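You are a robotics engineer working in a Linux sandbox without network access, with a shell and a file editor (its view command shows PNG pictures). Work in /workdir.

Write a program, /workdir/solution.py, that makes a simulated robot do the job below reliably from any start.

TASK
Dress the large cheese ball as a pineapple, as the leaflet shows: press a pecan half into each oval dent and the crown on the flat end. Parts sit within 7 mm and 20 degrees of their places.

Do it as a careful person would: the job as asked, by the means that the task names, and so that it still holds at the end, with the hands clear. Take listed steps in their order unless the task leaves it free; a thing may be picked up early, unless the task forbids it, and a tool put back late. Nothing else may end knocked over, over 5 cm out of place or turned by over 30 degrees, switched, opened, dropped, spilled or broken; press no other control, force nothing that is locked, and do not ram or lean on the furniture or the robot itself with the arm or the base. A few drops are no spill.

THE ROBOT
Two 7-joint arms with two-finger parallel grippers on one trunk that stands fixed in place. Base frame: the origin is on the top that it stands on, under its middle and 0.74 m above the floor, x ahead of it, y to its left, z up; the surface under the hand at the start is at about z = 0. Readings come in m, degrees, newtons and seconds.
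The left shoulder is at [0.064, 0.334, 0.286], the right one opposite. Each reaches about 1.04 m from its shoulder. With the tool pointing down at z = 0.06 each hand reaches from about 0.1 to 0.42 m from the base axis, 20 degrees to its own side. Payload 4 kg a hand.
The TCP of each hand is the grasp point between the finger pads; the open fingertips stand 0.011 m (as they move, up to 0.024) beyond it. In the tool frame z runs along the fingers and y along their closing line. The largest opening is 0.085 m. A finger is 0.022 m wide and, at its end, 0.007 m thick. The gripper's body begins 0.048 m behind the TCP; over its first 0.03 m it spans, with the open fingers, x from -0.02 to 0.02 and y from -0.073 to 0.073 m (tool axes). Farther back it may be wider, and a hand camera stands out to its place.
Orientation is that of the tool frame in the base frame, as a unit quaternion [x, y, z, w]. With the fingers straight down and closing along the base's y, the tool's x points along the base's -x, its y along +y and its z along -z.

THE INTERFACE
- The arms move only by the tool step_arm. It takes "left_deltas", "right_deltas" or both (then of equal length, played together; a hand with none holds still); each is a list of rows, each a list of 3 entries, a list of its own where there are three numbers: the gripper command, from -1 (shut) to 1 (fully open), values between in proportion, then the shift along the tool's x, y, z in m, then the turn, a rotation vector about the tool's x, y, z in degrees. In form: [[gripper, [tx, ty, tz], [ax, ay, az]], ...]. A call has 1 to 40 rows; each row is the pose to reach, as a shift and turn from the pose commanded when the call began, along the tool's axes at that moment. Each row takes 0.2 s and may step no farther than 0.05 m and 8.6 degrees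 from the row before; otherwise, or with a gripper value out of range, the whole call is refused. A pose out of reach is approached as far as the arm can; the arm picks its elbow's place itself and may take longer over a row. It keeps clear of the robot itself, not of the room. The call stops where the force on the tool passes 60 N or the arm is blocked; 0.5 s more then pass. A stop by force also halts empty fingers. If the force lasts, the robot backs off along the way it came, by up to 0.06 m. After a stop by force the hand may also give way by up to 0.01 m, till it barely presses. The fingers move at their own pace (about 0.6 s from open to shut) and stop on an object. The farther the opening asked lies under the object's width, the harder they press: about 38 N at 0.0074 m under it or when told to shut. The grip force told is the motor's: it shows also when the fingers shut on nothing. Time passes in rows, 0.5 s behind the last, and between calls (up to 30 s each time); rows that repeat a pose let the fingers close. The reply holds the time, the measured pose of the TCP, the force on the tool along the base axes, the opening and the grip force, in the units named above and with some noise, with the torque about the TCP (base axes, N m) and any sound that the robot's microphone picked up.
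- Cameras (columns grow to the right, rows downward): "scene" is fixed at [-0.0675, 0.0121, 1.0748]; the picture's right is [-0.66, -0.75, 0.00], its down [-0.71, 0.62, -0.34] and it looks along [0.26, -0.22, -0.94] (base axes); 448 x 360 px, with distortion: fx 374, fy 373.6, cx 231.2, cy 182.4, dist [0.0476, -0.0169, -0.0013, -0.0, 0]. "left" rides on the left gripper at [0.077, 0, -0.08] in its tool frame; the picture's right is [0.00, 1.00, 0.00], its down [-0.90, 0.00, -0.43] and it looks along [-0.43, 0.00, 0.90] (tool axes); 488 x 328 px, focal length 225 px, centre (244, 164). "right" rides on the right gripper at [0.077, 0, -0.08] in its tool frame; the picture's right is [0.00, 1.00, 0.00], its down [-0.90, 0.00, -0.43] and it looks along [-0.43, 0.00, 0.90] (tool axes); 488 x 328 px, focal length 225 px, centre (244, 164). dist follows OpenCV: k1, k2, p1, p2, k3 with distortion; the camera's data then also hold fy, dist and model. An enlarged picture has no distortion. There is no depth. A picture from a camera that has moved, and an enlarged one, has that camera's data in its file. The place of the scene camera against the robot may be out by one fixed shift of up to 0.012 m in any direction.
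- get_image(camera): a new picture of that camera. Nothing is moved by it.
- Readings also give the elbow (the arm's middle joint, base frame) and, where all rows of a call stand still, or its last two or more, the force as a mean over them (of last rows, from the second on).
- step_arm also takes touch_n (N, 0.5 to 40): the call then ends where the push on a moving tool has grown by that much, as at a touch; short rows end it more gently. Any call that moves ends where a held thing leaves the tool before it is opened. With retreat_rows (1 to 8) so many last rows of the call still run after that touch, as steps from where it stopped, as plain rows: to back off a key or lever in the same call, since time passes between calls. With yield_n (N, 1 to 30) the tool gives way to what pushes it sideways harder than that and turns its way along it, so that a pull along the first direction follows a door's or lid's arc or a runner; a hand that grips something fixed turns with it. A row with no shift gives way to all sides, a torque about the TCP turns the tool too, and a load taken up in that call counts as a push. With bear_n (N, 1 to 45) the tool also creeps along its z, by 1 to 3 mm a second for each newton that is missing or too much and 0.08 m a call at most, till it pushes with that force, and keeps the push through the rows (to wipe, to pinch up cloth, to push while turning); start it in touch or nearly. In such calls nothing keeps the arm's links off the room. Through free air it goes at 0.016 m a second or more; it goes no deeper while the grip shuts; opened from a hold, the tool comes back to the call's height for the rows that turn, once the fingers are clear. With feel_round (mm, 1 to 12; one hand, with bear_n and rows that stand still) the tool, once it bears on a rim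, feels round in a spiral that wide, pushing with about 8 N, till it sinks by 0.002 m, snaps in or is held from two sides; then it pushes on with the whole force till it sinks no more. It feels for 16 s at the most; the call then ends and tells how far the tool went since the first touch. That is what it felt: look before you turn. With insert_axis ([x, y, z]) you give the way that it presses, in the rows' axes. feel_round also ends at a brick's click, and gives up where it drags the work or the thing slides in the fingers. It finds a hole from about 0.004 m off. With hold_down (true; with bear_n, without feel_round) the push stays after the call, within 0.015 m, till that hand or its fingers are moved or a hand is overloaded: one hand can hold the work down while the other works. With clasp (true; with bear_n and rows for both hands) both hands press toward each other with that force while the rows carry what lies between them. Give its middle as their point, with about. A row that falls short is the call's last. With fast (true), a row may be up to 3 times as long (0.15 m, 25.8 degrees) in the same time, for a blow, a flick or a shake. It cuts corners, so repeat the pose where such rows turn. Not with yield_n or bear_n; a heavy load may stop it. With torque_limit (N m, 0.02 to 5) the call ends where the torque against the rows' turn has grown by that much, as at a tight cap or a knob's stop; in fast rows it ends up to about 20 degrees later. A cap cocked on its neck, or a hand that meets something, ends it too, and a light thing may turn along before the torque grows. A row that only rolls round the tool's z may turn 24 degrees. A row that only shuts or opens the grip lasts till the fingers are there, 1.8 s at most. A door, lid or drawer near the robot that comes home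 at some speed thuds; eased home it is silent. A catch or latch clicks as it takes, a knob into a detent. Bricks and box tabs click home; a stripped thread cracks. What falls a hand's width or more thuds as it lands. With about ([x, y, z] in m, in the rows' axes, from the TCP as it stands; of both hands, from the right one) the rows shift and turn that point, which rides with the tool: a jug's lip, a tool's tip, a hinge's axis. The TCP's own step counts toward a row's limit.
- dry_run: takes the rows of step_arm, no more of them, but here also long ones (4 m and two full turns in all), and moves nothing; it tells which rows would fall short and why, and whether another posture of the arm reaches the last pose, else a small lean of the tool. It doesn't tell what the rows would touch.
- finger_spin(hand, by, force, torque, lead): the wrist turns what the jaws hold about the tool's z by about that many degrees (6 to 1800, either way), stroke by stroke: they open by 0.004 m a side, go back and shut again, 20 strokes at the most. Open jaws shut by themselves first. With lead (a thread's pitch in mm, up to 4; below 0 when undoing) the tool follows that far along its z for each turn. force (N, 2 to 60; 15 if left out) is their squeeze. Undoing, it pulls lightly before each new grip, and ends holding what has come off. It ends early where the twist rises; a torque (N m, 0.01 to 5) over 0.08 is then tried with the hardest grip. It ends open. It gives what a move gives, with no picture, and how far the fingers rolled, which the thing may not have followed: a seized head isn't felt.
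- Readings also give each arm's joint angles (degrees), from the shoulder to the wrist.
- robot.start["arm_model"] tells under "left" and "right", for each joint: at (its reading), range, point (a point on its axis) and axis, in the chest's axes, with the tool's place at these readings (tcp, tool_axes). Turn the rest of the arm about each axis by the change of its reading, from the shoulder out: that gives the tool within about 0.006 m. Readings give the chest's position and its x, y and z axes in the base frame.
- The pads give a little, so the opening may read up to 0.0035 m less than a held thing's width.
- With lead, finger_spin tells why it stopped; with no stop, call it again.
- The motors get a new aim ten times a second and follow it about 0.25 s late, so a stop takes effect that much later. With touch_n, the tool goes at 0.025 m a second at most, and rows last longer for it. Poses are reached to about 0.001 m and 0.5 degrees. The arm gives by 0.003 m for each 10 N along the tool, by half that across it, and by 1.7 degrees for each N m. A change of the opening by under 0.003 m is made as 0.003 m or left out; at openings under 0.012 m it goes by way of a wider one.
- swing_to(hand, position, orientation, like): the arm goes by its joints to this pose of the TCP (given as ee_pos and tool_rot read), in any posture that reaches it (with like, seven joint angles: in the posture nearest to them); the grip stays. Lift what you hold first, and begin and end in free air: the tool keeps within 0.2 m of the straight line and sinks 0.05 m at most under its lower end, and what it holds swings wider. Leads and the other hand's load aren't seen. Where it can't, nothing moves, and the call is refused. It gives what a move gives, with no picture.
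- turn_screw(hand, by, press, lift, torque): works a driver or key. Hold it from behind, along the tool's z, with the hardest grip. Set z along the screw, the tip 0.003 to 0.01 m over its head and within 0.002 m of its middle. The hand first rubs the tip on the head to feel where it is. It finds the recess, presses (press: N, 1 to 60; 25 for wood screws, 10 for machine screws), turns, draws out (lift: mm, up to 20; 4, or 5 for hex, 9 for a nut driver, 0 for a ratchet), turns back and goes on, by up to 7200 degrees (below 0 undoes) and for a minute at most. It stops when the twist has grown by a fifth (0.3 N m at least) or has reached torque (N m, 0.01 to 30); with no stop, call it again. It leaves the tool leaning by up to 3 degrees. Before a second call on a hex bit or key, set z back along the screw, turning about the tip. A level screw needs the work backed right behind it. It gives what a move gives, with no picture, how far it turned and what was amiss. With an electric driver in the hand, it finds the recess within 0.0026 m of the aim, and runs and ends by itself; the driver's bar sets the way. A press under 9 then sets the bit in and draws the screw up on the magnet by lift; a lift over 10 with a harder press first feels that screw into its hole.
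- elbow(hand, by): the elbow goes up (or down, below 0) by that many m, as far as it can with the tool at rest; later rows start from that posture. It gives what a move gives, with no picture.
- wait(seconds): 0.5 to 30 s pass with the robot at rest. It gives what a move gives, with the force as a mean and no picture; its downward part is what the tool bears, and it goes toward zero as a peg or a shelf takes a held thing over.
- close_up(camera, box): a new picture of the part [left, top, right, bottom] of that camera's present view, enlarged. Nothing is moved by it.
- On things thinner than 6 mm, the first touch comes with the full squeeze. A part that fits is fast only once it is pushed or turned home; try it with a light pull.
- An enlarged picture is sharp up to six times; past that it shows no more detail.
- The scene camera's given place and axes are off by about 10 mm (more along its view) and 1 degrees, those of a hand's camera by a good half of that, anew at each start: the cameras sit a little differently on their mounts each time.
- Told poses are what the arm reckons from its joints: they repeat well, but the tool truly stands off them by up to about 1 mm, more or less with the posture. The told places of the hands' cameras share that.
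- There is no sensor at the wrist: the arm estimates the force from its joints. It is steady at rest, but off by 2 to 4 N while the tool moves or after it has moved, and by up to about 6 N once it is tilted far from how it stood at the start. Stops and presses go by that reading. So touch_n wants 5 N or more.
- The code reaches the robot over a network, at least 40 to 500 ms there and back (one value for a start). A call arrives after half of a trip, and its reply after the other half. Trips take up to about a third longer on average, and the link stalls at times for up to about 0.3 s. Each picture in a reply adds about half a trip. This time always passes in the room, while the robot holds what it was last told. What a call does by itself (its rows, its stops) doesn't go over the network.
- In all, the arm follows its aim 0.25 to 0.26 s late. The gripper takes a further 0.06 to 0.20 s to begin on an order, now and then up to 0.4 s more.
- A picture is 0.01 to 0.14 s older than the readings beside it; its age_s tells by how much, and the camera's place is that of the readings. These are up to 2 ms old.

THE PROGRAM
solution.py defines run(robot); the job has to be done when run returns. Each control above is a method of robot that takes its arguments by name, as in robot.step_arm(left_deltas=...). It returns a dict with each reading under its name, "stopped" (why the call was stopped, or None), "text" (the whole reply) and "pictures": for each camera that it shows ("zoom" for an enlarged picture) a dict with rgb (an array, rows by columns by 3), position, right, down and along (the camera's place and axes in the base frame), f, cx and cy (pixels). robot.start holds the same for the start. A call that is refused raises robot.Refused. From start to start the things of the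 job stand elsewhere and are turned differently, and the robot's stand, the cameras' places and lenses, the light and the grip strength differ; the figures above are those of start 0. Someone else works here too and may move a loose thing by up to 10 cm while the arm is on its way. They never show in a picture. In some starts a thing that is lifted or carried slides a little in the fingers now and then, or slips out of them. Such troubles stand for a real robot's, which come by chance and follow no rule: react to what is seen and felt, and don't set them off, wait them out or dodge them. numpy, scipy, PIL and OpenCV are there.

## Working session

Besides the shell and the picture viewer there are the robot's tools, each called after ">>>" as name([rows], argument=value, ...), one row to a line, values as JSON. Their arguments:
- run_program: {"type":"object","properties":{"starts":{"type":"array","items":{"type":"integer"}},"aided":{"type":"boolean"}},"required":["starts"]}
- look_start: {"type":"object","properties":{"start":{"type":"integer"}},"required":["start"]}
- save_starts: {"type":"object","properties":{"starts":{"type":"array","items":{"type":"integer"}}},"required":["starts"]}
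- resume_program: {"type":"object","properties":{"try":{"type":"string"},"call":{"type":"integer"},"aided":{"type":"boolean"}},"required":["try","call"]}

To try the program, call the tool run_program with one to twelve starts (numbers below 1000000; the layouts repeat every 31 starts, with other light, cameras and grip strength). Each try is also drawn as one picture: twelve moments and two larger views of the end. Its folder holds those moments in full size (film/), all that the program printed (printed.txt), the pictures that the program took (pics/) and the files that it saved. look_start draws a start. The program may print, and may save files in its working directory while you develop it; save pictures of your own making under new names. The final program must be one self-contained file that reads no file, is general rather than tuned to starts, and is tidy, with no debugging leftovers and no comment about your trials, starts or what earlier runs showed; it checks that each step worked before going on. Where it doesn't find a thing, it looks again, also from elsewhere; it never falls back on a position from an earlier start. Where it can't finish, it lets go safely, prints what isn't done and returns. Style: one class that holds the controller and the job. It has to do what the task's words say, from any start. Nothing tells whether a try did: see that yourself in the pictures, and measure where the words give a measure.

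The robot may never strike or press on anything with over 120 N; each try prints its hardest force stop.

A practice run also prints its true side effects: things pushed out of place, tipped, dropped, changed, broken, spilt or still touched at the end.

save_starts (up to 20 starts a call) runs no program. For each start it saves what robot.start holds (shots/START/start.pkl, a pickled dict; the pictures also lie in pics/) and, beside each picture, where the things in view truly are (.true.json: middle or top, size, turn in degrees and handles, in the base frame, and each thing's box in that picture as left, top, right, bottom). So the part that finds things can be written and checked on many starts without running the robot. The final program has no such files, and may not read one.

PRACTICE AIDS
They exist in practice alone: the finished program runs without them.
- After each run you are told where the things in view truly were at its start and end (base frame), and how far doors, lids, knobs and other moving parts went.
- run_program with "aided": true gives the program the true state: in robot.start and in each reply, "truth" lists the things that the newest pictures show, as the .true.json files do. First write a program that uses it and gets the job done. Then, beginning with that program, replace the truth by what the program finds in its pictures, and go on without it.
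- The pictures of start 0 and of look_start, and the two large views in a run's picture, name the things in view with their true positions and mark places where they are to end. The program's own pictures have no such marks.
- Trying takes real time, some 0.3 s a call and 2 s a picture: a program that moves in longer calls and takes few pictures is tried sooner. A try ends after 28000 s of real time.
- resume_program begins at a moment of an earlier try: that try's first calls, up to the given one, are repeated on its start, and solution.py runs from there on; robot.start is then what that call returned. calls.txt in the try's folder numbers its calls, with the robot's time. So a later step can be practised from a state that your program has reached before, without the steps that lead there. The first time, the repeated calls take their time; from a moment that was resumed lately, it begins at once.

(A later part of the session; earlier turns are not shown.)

View /workdir/v/a.png

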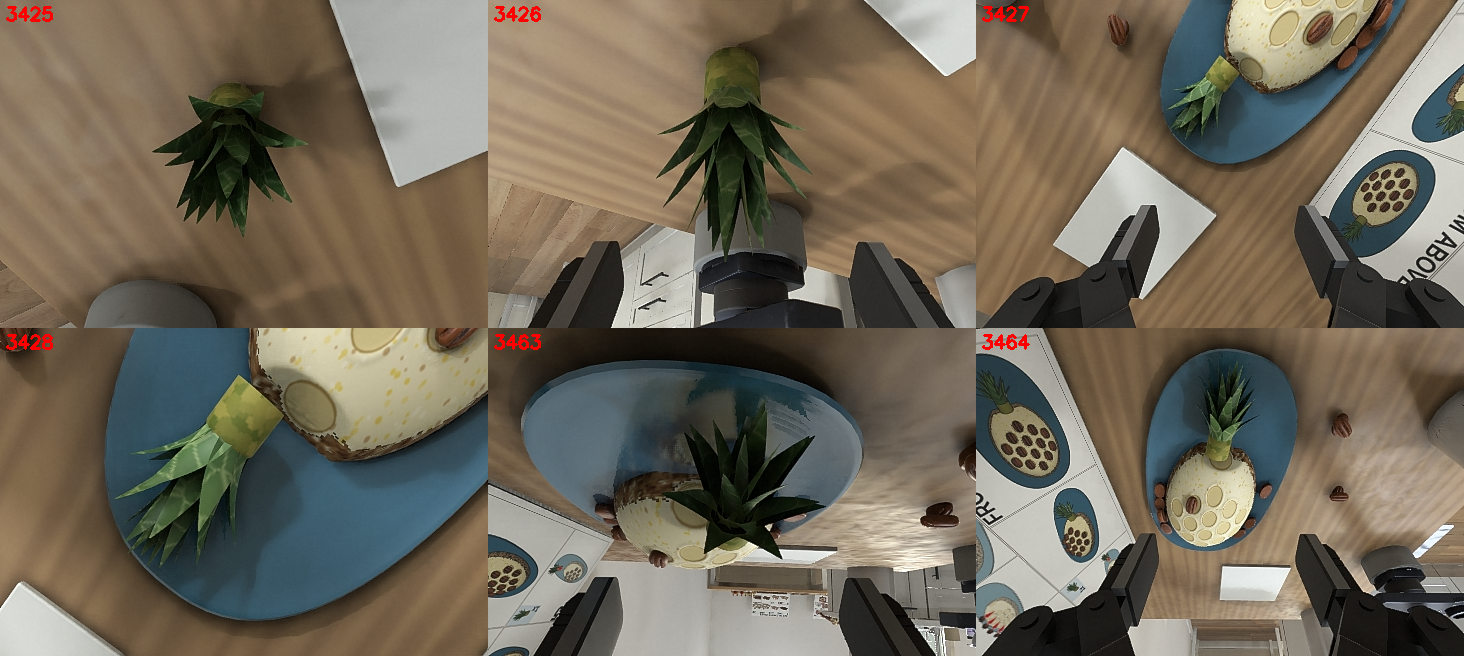

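```bash
cd /workdir && ls && wc -l src/*.py && cat src/00_head.py src/05_init.py src/10_motion.py
```

```text
M0.npy
base.py
dev1.py
dev2.py
dev3.py
dev4.py
dev5.py
dev_base.py
dev_exp.py
mk.sh
mkinsp.py
off.py
pics
plot_layouts.py
reach.py
recon.py
recon2.py
runs
shots
sol_core.py
solution.py
src
src_044
start0
t.py
t2.py
tools.py
v
   83 src/00_head.py
   23 src/05_init.py
  468 src/10_motion.py
  122 src/20_views.py
  200 src/25_scene.py
   72 src/28_table.py
  164 src/30_pecans.py
  152 src/40_handling.py
  286 src/50_job.py
    4 src/90_run.py
 1574 total
"""Dress the cheese ball as a pineapple: 14 pecan halves, row by row, then the crown.

Lengths are in metres. A pose is a pair (position, rotation matrix) in the base frame.
"""
import cv2
import numpy as np
from scipy.ndimage import distance_transform_edt, gaussian_filter, map_coordinates
from scipy.optimize import least_squares
from scipy.spatial.transform import Rotation

HANDS = ("left", "right")
OTHER = {"left": "right", "right": "left"}
UP = np.array([0.0, 0.0, 1.0])
DOWN = np.diag([-1.0, 1.0, -1.0])  # fingers straight down, closing along y

# The hand.
FULL_OPENING = 0.085
CAMERA_AT = np.array([0.077, 0.0, -0.08])
CAMERA_AXES = Rotation.from_matrix(np.array([[0, 1, 0], [-0.9, 0, -0.43], [-0.43, 0, 0.9]]).T).as_matrix()
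AIM_OFF_FINGERS = 11  # degrees from the tool's z to the middle of the part of the picture that the fingers leave free
HAND_SPHERES = np.array([  # x, y, z, radius in the tool frame
    [0, 0, -0.078, 0.034], [0, 0.046, -0.088, 0.025], [0, -0.046, -0.088, 0.025],
    [0, 0, -0.128, 0.041], [0, 0, -0.165, 0.040], [0, 0, -0.205, 0.040], [0, 0, -0.250, 0.042],
    [0.080, 0, -0.104, 0.026], [-0.041, 0, -0.113, 0.024],
    [0.055, 0.024, -0.164, 0.028], [0.055, -0.024, -0.164, 0.028]])

# The mast of the robot's head, as capsules: one end, other end, radius.
MAST = [((0, 0, 0), (0, 0, 0.05), 0.054), ((-0.125, 0, 0.103), (0.075, 0, 0.103), 0.031),
        ((0, 0, 0.11), (-0.16, 0, 0.80), 0.024), ((-0.16, -0.05, 0.95), (-0.16, 0.05, 0.95), 0.16)]

# The ball in the platter's frame (x towards the flat end), in the leaflet's order.
# Each dent: x, y, z in mm, then pitch and roll of its floor in degrees.
DENTS = [(-25.6, 0, 56.6, 1.6, 0), (-67.6, 0, 54.3, -8.7, 0),
         (16.4, 0, 51.8, 12.2, 0), (-109.7, 0, 43.4, -23.0, 0),
         (-46.6, 25.8, 52.8, -3.6, -17.0), (-46.6, -25.8, 52.8, -3.6, 17.0),
         (-4.6, 25.8, 51.5, 7.1, -17.2), (-4.6, -25.8, 51.5, 7.1, 17.2),
         (-88.5, 25.7, 46.2, -15.6, -19.5), (-88.5, -25.7, 46.2, -15.6, 19.5),
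         (-25.6, 48.5, 42.6, 1.9, -36.3), (-25.6, -48.5, 42.6, 1.9, 36.3),
         (-67.4, 48.6, 39.6, -9.8, -38.8), (-67.4, -48.6, 39.6, -9.8, 38.8)]
DENT_RADII = (0.0165, 0.0100)
SEAT = (60.2, 0, 26.7, 60.0, 0)  # the round mark on the flat end
BALL_TOP = (-37, 0, 56.6, 0, 0)
BALL_CENTRE = np.array([-0.032, 0.0, 0.012])
BALL_RADII = np.array([0.107, 0.068, 0.046])
PLATTER_RADII = np.array([0.18, 0.10])
BOARD_HEIGHT = 0.008

# Solids with oval sections: both radii, then rows of height and share of the radii.
# A pecan half has x along it and z out of its grooved dome.
PECAN = ((0.0153, 0.00905),
         np.array([[-0.0045, 0.96], [-0.002, 1], [0, 1], [0.0015, 0.96], [0.003, 0.79], [0.0045, 0.5]]))
# The crown without the tips of its leaves, from the middle of the tuft by which it is held.
CROWN = ((0.019, 0.019), np.array([[-0.06, 0.72], [0, 1], [0.023, 0.53]]))
TUFT_RADIUS = 0.027
TIP_LIFT = 0.0032  # the fingertips stay this far above the base of a pecan that they hold
RELEASE_OPENING = 0.0215  # any wider, and the fingers would meet the pecans in the next dents
FLIP = np.diag([1.0, -1.0, -1.0])

# The leaflet leans back from its front edge, at the far side of the table.
LEAFLET_WIDTH = 0.42
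LEAFLET_LENGTH = 0.30
LEAFLET_LEAN = np.radians(28.3)
TABLE = np.array([[-0.64, -0.62], [0.19, 0.62]])  # two corners, in the leaflet's frame
FREE_ROOM = np.array([[-0.73, -0.69], [0.21, 0.95]])  # walls and furniture may stand beyond this
# Its three dark drawings of the platter: place across and up the sheet, both radii, slant in degrees.
LEAFLET_DRAWINGS = [(-0.1265, 0.0615, 0.069, 0.039, 0), (0.0255, 0.0685, 0.069, 0.029, 13),
                    (0.1515, 0.190, 0.045, 0.019, 14)]

# The map of the table.
CELL = 0.01
GRID = np.moveaxis(np.mgrid[-0.3:1.0:CELL, -1.0:1.0:CELL, 0:1], 0, -1)[:, :, 0]

# What a pixel can show.
UNSEEN, ELSE, WOOD, WHITE, BLUE, CHEESE, NUT, GREEN = range(8)


class Setback(Exception):
    """A step could not be done as planned."""


class PineappleDresser:
    """Controls both arms and does the job."""


    def __init__(self, robot):
        self.robot = robot
        self.state = robot.start
        self.random = np.random.default_rng(1)
        self.chain = {hand: self.read_chain(hand) for hand in HANDS}
        self.aim = {hand: self.pose(hand) for hand in HANDS}
        self.opening = {hand: FULL_OPENING for hand in HANDS}
        self.mount_error = {camera: np.zeros(6) for camera in HANDS + ("scene",)}
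        self.wood = {}  # each camera's colour of the table, as its white balance
        self.calibrated = False
        self.hands = HANDS  # those whose cameras can be trusted
        self.active = "left"  # the hand that is not parked
        self.held = None  # the plan by which the thing in the active hand was taken
        self.leaflet = None  # pose of the middle of its front edge, x towards the wall
        self.platter = None  # pose of its middle on the table
        self.crown = None  # pose of the crown, unless it is held or lost
        self.pecans = []  # where loose pecans were last seen
        self.tried = []  # where a thing could not be taken
        self.ground = np.full(GRID.shape[:2], UNSEEN)  # what each cell of the table showed
        self.bare = np.zeros(GRID.shape[:2])  # how far round each cell the table is bare
        self.filled = set()  # the dents that hold a pecan
        self.crowned = False
    # ------------------------------------------------------------------ geometry

    @staticmethod
    def turn(axes, degrees):
        return Rotation.from_euler(axes, degrees, degrees=True).as_matrix()

    @staticmethod
    def unit(v):
        return v / np.linalg.norm(v, axis=-1, keepdims=True)

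    @staticmethod
    def heading(v):
        return np.degrees(np.arctan2(v[1], v[0]))

    @staticmethod
    def angle(a, b):
        """Degrees between two unit vectors."""
        return np.degrees(np.arccos(np.clip(a @ b, -1, 1)))

    @staticmethod
    def twist(a, b):
        """Degrees between two orientations."""
        return np.degrees(np.arccos(np.clip(((a * b).sum() - 1) / 2, -1, 1)))

    @staticmethod
    def to_segment(points, a, b):
        a, along = np.asarray(a, float), np.subtract(b, a)
        share = np.clip((points - a) @ along / max(along @ along, 1e-12), 0, 1)
        return np.linalg.norm(points - a - share[..., None] * along, axis=-1)

    @staticmethod
    def tip_reach(opening):
        """How far the fingertips stand beyond the TCP at this opening."""
        return 0.0238 - 0.0571 * (1 - np.sqrt(1 - ((opening / 2 - 0.0046) / 0.0571) ** 2))

    @staticmethod
    def backed(pose, distance):
        """The pose drawn back along the fingers."""
        return pose[0] - distance * pose[1][:, 2], pose[1]

    @staticmethod
    def placed(frame, pose):
        """A pose given in this frame, in the frame's own surroundings."""
        return frame[0] + frame[1] @ pose[0], frame[1] @ pose[1]

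    @staticmethod
    def reach(solid, directions):
        """How far a solid reaches from its middle along each of these directions of its own frame."""
        radii, profile = solid
        wide = np.hypot(radii[0] * directions[..., 0], radii[1] * directions[..., 1])
        return (wide[..., None] * profile[:, 1] + directions[..., 2:] * profile[:, 0]).max(-1)

    @staticmethod
    def upright(axis):
        """An orientation with its z along this axis."""
        return Rotation.align_vectors([axis], [UP])[0].as_matrix()

    def leanings(self, degrees, count=8):
        """Orientations whose z leans this far from the vertical, to all sides."""
        return [self.turn("zyz", [-side, degrees, side]) for side in np.arange(count if degrees else 1) * 360 / count]

    def on_ball(self, place):
        """The pose of a dent or of the crown's seat, with z along its outward normal."""
        origin, axes = self.platter
        return origin + axes @ (np.array(place[:3]) / 1000), axes @ self.turn("yx", place[3:])

    # ------------------------------------------------------------------ kinematics

    def read_chain(self, hand):
        model, chest = self.robot.start["arm_model"][hand], np.array(self.robot.start["chest position"])
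        axis = self.unit(np.array(model["axis"]))
        skew = np.array([np.cross(np.eye(3), a) for a in axis])
        limits = np.radians(model["range"])
        limits[1, 0], limits[2] = -0.6, (-2.1, 2.1)  # the elbow stays up and in front, where swings keep to their plan
        limits[5, 0] = 0  # the wrist bends one way only, since a swing may not pass its straight position
        return {"at": np.radians(model["at"]), "limits": limits, "axis": axis,
                "skew": skew, "skew2": skew @ skew, "point": np.array(model["point"]) + chest,
                "tcp": np.array(model["tcp"]) + chest,
                "tool": Rotation.from_matrix(np.array(model["tool_axes"]).T).as_matrix()}

    def forward(self, hand, q):
        """TCP, tool axes, joint points and joint axes for each row of joint angles."""
        chain, q = self.chain[hand], np.atleast_2d(q)
        change = (q - chain["at"])[..., None, None]
        turns = np.eye(3) + np.sin(change) * chain["skew"] + (1 - np.cos(change)) * chain["skew2"]
        rot, shift = np.broadcast_to(np.eye(3), (len(q), 3, 3)), np.zeros((len(q), 3))
        points, axes = np.empty((len(q), 7, 3)), np.empty((len(q), 7, 3))
        for i in range(7):
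            points[:, i] = rot @ chain["point"][i] + shift
            axes[:, i] = rot @ chain["axis"][i]
            rot = rot @ turns[:, i]
            shift = points[:, i] - rot @ chain["point"][i]
        return rot @ chain["tcp"] + shift, rot @ chain["tool"], points, axes

    def inverse(self, hand, pose, q, steps):
        """Damped least squares from each row of q; also tells which rows reach the pose."""
        q = np.array(q, ndmin=2)
        for _ in range(steps):
            tcp, tool, points, axes = self.forward(hand, q)
            twist = Rotation.from_matrix(pose[1] @ tool.transpose(0, 2, 1)).as_rotvec()
            error = np.c_[pose[0] - tcp, 0.3 * twist]
            if np.abs(error).max() < 1e-4:
                break
            jac = np.concatenate([np.cross(axes, tcp[:, None] - points), 0.3 * axes], 2)
            gram = jac.transpose(0, 2, 1) @ jac + 1e-4 * np.eye(6)
            step = (jac @ np.linalg.solve(gram, error[..., None]))[..., 0]
            q += step * np.minimum(1, 0.4 / (np.abs(step).max(1) + 1e-9))[:, None]
        return q, np.linalg.norm(error, axis=1) < 1e-3

    def seeds(self, hand, pose):
        """Rough postures for a pose: the elbow swung about the shoulder-wrist line, the shoulder bent either way."""
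        chain = self.chain[hand]
        shoulder, wrist = chain["point"][1], pose[0] - 0.309 * pose[1][:, 2]
        span = np.linalg.norm(wrist - shoulder)
        if not 0.22 < span < 0.733:
            return np.empty((0, 7))
        line = (wrist - shoulder) / span
        along = (0.421 ** 2 - 0.314 ** 2 + span ** 2) / (2 * span)
        side = self.unit(np.cross(line, UP + [1e-3, 0, 0]))
        swivel = np.radians(np.arange(-88, 89, 11))[:, None]
        elbow = shoulder + along * line + np.sqrt(0.421 ** 2 - along ** 2) * (
            np.cos(swivel) * np.cross(side, line) + np.sin(swivel) * side)
        upper, fore = self.unit(elbow - shoulder), self.unit(wrist - elbow)
        upper, fore = np.tile(upper, (2, 1)), np.tile(fore, (2, 1))
        fingers = np.broadcast_to(pose[1][:, 2], upper.shape)
        q = np.zeros((len(upper), 7))
        links = (np.broadcast_to(UP, upper.shape), upper, fore, fingers)
        for k, sign in enumerate((np.repeat([[1], [-1]], len(swivel), 0), 1, 1)):
            axes = self.forward(hand, q)[3]
            q[:, 2 * k] = self.angle_about(axes[:, 2 * k + 1], sign * np.cross(links[k], links[k + 1]), axes[:, 2 * k])
            axes = self.forward(hand, q)[3]
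            q[:, 2 * k + 1] = self.angle_about(links[k], links[k + 1], axes[:, 2 * k + 1])
        _, tool, _, axes = self.forward(hand, q)
        q[:, 6] = self.angle_about(tool[:, :, 0], np.broadcast_to(pose[1][:, 0], upper.shape), axes[:, 6])
        return q

    @staticmethod
    def angle_about(a, b, axis):
        """Radians that turn a onto b about the axis, row by row."""
        flat = (a * b).sum(1) - (a * axis).sum(1) * (b * axis).sum(1)
        return np.arctan2((np.cross(a, b) * axis).sum(1), flat)

    def joint_room(self, hand, q):
        """Degrees to the nearest joint limit or, roughly, to a singular posture."""
        limits, (tcp, _, points, axes) = self.chain[hand]["limits"], self.forward(hand, q)
        jac = np.concatenate([np.cross(axes, tcp[:, None] - points), 0.3 * axes], 2)
        weakest = np.sqrt(np.abs(np.linalg.eigvalsh(jac.transpose(0, 2, 1) @ jac)[:, 0]))
        return np.minimum(np.degrees(np.minimum(q - limits[:, 0], limits[:, 1] - q)).min(-1), 400 * (weakest - 0.035))

    # ------------------------------------------------------------------ clearance

    def body(self, hand, q, opening):
        """The arm as spheres: 8 for the fingers and their load, then hand, wrist, forearm, elbow and upper arm."""
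        tcp, tool, points, axes = self.forward(hand, q)
        half, tip = opening / 2, self.tip_reach(opening)
        fingers = [[0, s * y, z, r] for y, z, r in ((half + 0.002, tip - 0.011, 0.012),
                                                    (half + 0.008, tip - 0.036, 0.015),
                                                    (half + 0.018, tip - 0.062, 0.022)) for s in (1, -1)]
        load = [[0, 0, tip - 0.005, 0.005]] * 2
        if self.held and self.held["hand"] == hand and self.held["solid"] is CROWN:
            load = [[0, 0, 0, 0.035], [*(-0.045 * self.held["grip"]["pose"][1][2]), 0.02]]
        local = np.r_[fingers, load, HAND_SPHERES]
        centres = [tcp[:, None] + local[:, :3] @ tool.transpose(0, 2, 1)]
        radii = list(local[:, 3])
        for joint, inner, width, count, radius in ((5, 3, 0.018, 5, 0.044), (3, 1, 0.030, 7, 0.050)):
            centres.append(points[:, joint, None] + np.array([[width], [-width]]) * axes[:, joint, None])
            share = np.arange(1, count + 1)[:, None] / (count + 1)
            centres.append(points[:, joint, None] + share * (points[:, inner] - points[:, joint])[:, None])
            radii += [radius] * (count + 2)
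        return np.concatenate(centres, 1), np.array(radii)

    def to_leaflet(self, points):
        """A lower bound of the distance to the leaflet with its stand."""
< truncated lines 321-329 >
...lan to the platter's outline, negative inside."""
        local = ((points - self.platter[0]) @ self.platter[1])[..., :2]
        scale = (np.abs(local / PLATTER_RADII) ** 2.4).sum(-1) ** (1 / 2.4) + 1e-9
        return np.linalg.norm(local, axis=-1) * (1 - 1 / scale)

    def to_ball(self, points, swell=0.0):
        """Roughly the distance to the ball, made larger all round by swell."""
        radii = BALL_RADII + swell
        local = ((points - self.platter[0]) @ self.platter[1] - BALL_CENTRE) / radii
        scale = np.linalg.norm(local, axis=-1) + 1e-9
        return scale * (scale - 1) / (np.linalg.norm(local / radii, axis=-1) + 1e-9)

    def to_low_things(self, points):
        """Distance to the table with what may lie on it, to the platter, to the dressed ball and to the crown."""
        cell = np.clip(((points - GRID[0, 0])[..., :2] / CELL).astype(int), 0, np.array(self.bare.shape) - 1)
        table = points[..., 2] - BOARD_HEIGHT * (self.bare[cell[..., 0], cell[..., 1]] < 0.03)
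        platter = np.maximum(self.to_platter_rim(points), points[..., 2] - 0.016)
        return np.min([table, platter, self.to_ball(points, 0.007), self.to_crown(points)], 0)

    def to_crown(self, points):
        if self.crown is None:
            return np.ones(points.shape[:-1])
        return self.to_segment(points, self.crown[0], self.backed(self.crown, 0.04)[0]) - 0.031

    def to_fixtures(self, points):
        """Distance to the leaflet, the walls and the mast."""
        plan = ((points - self.leaflet[0]) @ self.leaflet[1])[..., :2]
        askew = 0.05 * np.abs(plan[..., 1]) * (plan[..., 0] > 0)
        found = [self.to_leaflet(points), np.minimum(plan - FREE_ROOM[0], FREE_ROOM[1] - plan).min(-1) - askew]
        found += [self.to_segment(points, a, b) - radius for a, b, radius in MAST]
        return np.min(found, 0)

    def to_column(self, hand, points):
        shoulder = self.chain[hand]["point"][1]
        foot = np.r_[self.chain[hand]["point"][0, :2], 0.0]
        return np.minimum(self.to_segment(points, foot, foot + 0.25 * UP) - 0.052,
                          np.linalg.norm(points - shoulder, axis=-1) - 0.072)

    def clearance(self, hand, q, opening, working=False, beside=None):
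        """The least gap around the arm. Working fingers may come close to the work.

        beside is the posture of the other arm; without it only that arm's column counts.
        """
        centres, radii = self.body(hand, q, opening)
        work = self.to_low_things(centres)
        if working:
            work[:, :8] = 1.0
        gap = np.minimum(np.minimum(work, self.to_fixtures(centres)), self.to_column(OTHER[hand], centres))
        gap[:, :-7] = np.minimum(gap[:, :-7], self.to_column(hand, centres[:, :-7]))
        folded = np.linalg.norm(centres[:, :21, None] - centres[:, None, -9:], axis=-1) - radii[-9:]
        gap[:, :21] = np.minimum(gap[:, :21], folded.min(-1))
        if beside is not None:
            others, sizes = self.body(OTHER[hand], beside, self.opening[OTHER[hand]])
            gap = np.minimum(gap, (np.linalg.norm(centres[:, :, None] - others, axis=-1) - sizes).min(-1) - 0.012)
        return (gap - radii).min(1)

    # ------------------------------------------------------------------ planning

    def joints(self, hand):
        return np.radians(self.state[hand + "_joint angles"])

    @staticmethod
    def between(start, end, step=0.04, degrees=8.0):
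        """Evenly spaced poses on the straight way from start to end."""
        twist = Rotation.from_matrix(start[1].T @ end[1]).as_rotvec()
        count = int(np.ceil(max(np.linalg.norm(end[0] - start[0]) / step,
                                np.degrees(np.linalg.norm(twist)) / degrees, 1e-6)))
        return [(start[0] + share * (end[0] - start[0]), start[1] @ Rotation.from_rotvec(share * twist).as_matrix())
                for share in np.arange(1, count + 1) / count]

    def follow(self, hand, q, poses, opening, beside=None):
        """Track straight moves through the poses from each posture; gives the least gap and joint room."""
        gap, room = np.ones(len(q)), np.full(len(q), 180.0)
        for start, end in zip(poses, poses[1:]):
            for pose in self.between(start, end, 0.035, 14.0):
                moved, reached = self.inverse(hand, pose, q, 5)
                smooth = reached & (np.abs(moved - q).max(1) < 0.6)
                q = moved
                gap = np.minimum(gap, self.clearance(hand, q, opening, True, beside))
                room = np.minimum(room, np.where(smooth, self.joint_room(hand, q), -1))
        return gap, room

    def plan(self, hand, poses, opening=None, start=None):
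        """The best posture at poses[0] from which straight moves lead through the rest.

        Gives a dict with the hand, the poses, the posture and its cost, or None.
        """
        opening = self.opening[hand] if opening is None else opening
        start = self.joints(hand) if start is None else start
        seeds = self.seeds(hand, poses[0])
        if not len(seeds):
            return None
        seeds = seeds[self.joint_room(hand, seeds) > 0]
        q, reached = self.inverse(hand, poses[0], np.r_[[start], seeds], 12)
        q = q[reached & (self.joint_room(hand, q) > 9)]
        if len(q):
            gap = self.clearance(hand, q, opening)
            q, gap = q[gap > 0.008], gap[gap > 0.008]
        if not len(q):
            return None
        later_gap, room = self.follow(hand, q, poses, opening)
        gap, room = np.minimum(gap, later_gap), np.minimum(room, self.joint_room(hand, q))
        change = np.abs(q - start) * [1, 1, 1, 1, 0.8, 0.8, 0.6]
        cost = (change.max(1) + 0.2 * change.sum(1) + 4 * (0.71 - self.forward(hand, q)[2][:, 3, 2])
                + 100 * np.maximum(0, 0.02 - gap) + 0.15 * np.maximum(0, 16 - room) + 0.7 * (q[:, 1] < 0))
        cost[(gap < 0.004) | (room < 5)] = np.inf
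        best = cost.argmin()
        if np.isinf(cost[best]):
            return None
        return {"hand": hand, "poses": poses, "q": q[best], "cost": cost[best], "gap": gap[best]}

    @staticmethod
    def cheapest(plans):
        return min((plan for plan in plans if plan), key=lambda plan: plan["cost"], default=None)

    def route(self, hand, goal):
        """Joint waypoints from the present posture to the goal (RRT-connect with shortcuts), or None."""
        start, beside, opening = self.joints(hand), self.joints(OTHER[hand]), self.opening[hand]
        ends = np.array([start, goal])
        end_gaps = self.clearance(hand, ends, opening, beside=beside)
        highest = max(-0.35, self.forward(hand, ends)[1][:, 2, 2].max() + 0.1)  # the fingers keep pointing down

        def free_part(a, b):
            q = np.linspace(a, b, int(np.abs(b - a).max() / 0.035) + 2)
            away = np.abs(q[:, None] - ends).max(-1)
            need = np.minimum(0.028, (end_gaps - 0.002 + 0.05 * away).min(1))
            blocked = np.flatnonzero((self.clearance(hand, q, opening, beside=beside) < need)
                                     | (self.forward(hand, q)[1][:, 2, 2] > highest))
            return (b, True) if not len(blocked) else (q[max(blocked[0] - 2, 0)], False)

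        if free_part(start, goal)[1]:
            return [goal]
        limits = self.chain[hand]["limits"] + [0.2, -0.2]
        trees = [[(start, None)], [(goal, None)]]
        for attempt in range(1500):
            spread = 0.25 + attempt / 300
            target = start + self.random.uniform() * (goal - start) + self.random.normal(0, spread, 7)
            target = np.clip(target, limits[:, 0], limits[:, 1])
            for tree in trees if attempt % 2 else trees[::-1]:
                nearest = min(tree, key=lambda node: np.abs(node[0] - target).sum())
                target, joined = free_part(nearest[0], target)
                tree.append((target, nearest))
            if joined:
                break
        else:
            return None
        halves = [[], []]
        for half, tree in zip(halves, trees):
            node = tree[-1]
            while node:
                half.append(node[0])
                node = node[1]
        path = halves[0][::-1] + halves[1][1:]
        path = [a + share * (b - a) for a, b in zip(path, path[1:]) for share in (0, 1 / 3, 2 / 3)] + [goal]
        waypoints, here = [], 0
        while here < len(path) - 1:
            here = next(k for k in range(len(path) - 1, here, -1)
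                        if k == here + 1 or free_part(path[here], path[k])[1])
            waypoints.append(path[here])
        return waypoints

    def hops(self, hand, a, b):
        """Split a joint move into hops in which the tool stays near a straight line."""
        tcp = self.forward(hand, np.linspace(a, b, 12))[0]
        sag = min(tcp[0, 2], tcp[-1, 2]) - tcp[:, 2].min()
        if np.abs(b - a).max() < 1.6 and sag < 0.025 and self.to_segment(tcp, tcp[0], tcp[-1]).max() < 0.1:
            return [b]
        return self.hops(hand, a, (a + b) / 2) + self.hops(hand, (a + b) / 2, b)

    # ------------------------------------------------------------------ moving

    def pose(self, hand):
        return (np.array(self.state[hand + "_ee_pos"]),
                Rotation.from_quat(self.state[hand + "_tool_rot"]).as_matrix())

    def swing(self, hand, pose, q):
        try:
            self.state = self.robot.swing_to(hand=hand, position=pose[0].tolist(), like=np.degrees(q).tolist(),
                                             orientation=Rotation.from_matrix(pose[1]).as_quat().tolist())
        except self.robot.Refused as refusal:
            raise Setback(f"swing refused: {refusal}") from refusal
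        self.aim[hand] = pose
        self.check_arrival(hand, 0.004)
        if np.abs(self.joints(hand) - q).max() > 0.6:
            raise Setback(f"the {hand} arm took another posture")

    def check_arrival(self, hand, within):
        position, axes = self.pose(hand)
        off = np.linalg.norm(position - self.aim[hand][0])
        if self.state["stopped"] or off > within or self.twist(axes, self.aim[hand][1]) > 3.5:
            self.aim[hand] = position, axes
            raise Setback(f"the {hand} hand did not arrive: {self.state['stopped'] or 'it fell short'}")

    def go(self, plan):
        """Bring the arm to the first pose of a plan, with the other arm out of its way."""
        hand, goal = plan["hand"], plan["q"]
        if self.active == OTHER[hand] or not self.has_room(plan, self.joints(OTHER[hand])):
            self.park(OTHER[hand], plan)
        self.active = hand
        waypoints = self.route(hand, goal)
        if waypoints is None:
            self.park(OTHER[hand], plan)
            waypoints = self.route(hand, goal)
        self.travel(hand, waypoints, plan["poses"][0])

    def travel(self, hand, waypoints, pose):
        if waypoints is None:
            raise Setback(f"no free way for the {hand} arm")
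        path = [self.joints(hand)] + waypoints
        hops = [q for a, b in zip(path, path[1:]) for q in self.hops(hand, a, b)]
        for q in hops[:-1]:
            tcp, tool = self.forward(hand, q)[:2]
            self.swing(hand, (tcp[0], tool[0]), q)
        self.swing(hand, pose, hops[-1])

    def has_room(self, plan, beside):
        hand, q = plan["hand"], plan["q"][None]
        gap = min(self.clearance(hand, q, self.opening[hand], True, beside)[0],
                  self.follow(hand, q, plan["poses"], self.opening[hand], beside)[0][0])
        return gap >= min(plan["gap"] - 0.004, 0.025)

    def park(self, hand, wanted=None):
        """Fold the arm up beside its column, where it leaves room for the other arm's plan."""
        side, shoulder = (1 if hand == "left" else -1), self.chain[hand]["point"][1]
        plans = []
        for bearing, penalty in ((75, 0), (105, 0.5), (45, 1), (135, 2), (10, 3), (-25, 4)):
            outward = self.turn("z", side * bearing)
            position = shoulder + outward @ [0.28, 0, 0.07]
            plan = self.cheapest(self.plan(hand, [(position, outward @ self.turn("z", roll) @ DOWN)])
                                 for roll in (0, 90, -90, 180))
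            if plan and plan["gap"] > 0.03 and (wanted is None or self.has_room(wanted, plan["q"])):
                plans.append(dict(plan, cost=plan["cost"] + 1.5 * penalty))
        for plan in sorted(plans, key=lambda plan: plan["cost"]):
            waypoints = self.route(hand, plan["q"])
            if waypoints:
                return self.travel(hand, waypoints, plan["poses"][0])
        raise Setback(f"nowhere to park the {hand} arm")

    def glide(self, hand, *poses, opening=None, step=0.03, rest=1, within=0.003, **options):
        """Move straight through the poses, then rest for some rows; without poses only the fingers move."""
        if opening is not None:
            self.opening[hand] = opening
        start = self.aim[hand]
        path = [p for a, b in zip((start,) + poses, poses) for p in self.between(a, b, step)]
        path += [poses[-1] if poses else start] * rest
        command = 2 * self.opening[hand] / FULL_OPENING - 1
        for first in range(0, len(path), 40):
            origin, axes = self.aim[hand]
            part = path[first:first + 40]
            rows = [[command, (axes.T @ (position - origin)).tolist(),
                     Rotation.from_matrix(axes.T @ tool).as_rotvec(degrees=True).tolist()] for position, tool in part]
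            try:
                self.state = self.robot.step_arm(**{hand + "_deltas": rows}, **options)
            except self.robot.Refused as refusal:
                raise Setback(f"move refused: {refusal}") from refusal
            self.aim[hand] = part[-1]
            self.check_arrival(hand, within)

    def set_opening(self, hand, opening):
        if abs(opening - self.opening[hand]) > 1e-4:
            self.glide(hand, opening=opening, rest=4, within=0.012)
        return self.state[hand + "_grip_width"]

    def feel_to(self, hand, pose):
        """Move slowly to the pose; tells whether the hand got there without meeting anything."""
        try:
            self.glide(hand, pose, touch_n=10)
        except Setback:
            return False
        return True

    def press(self, hand, pose, normal, heights, force):
        """Step down through these heights over the pose till the push has grown by force; tells whether it has."""
        pushes = []
        for height in heights:
            self.glide(hand, (pose[0] + height * normal, pose[1]), rest=3, within=0.012)
            pushes.append(normal @ self.state[hand + "_contact_force"])
            if pushes[-1] - pushes[0] > force:
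                return True
        return False

    def withdraw(self, hand, pose):
        """Back away from the work, also where that move is stopped once."""
        try:
            self.glide(hand, pose, within=0.012)
        except Setback:
            self.glide(hand, pose, within=0.012)
```

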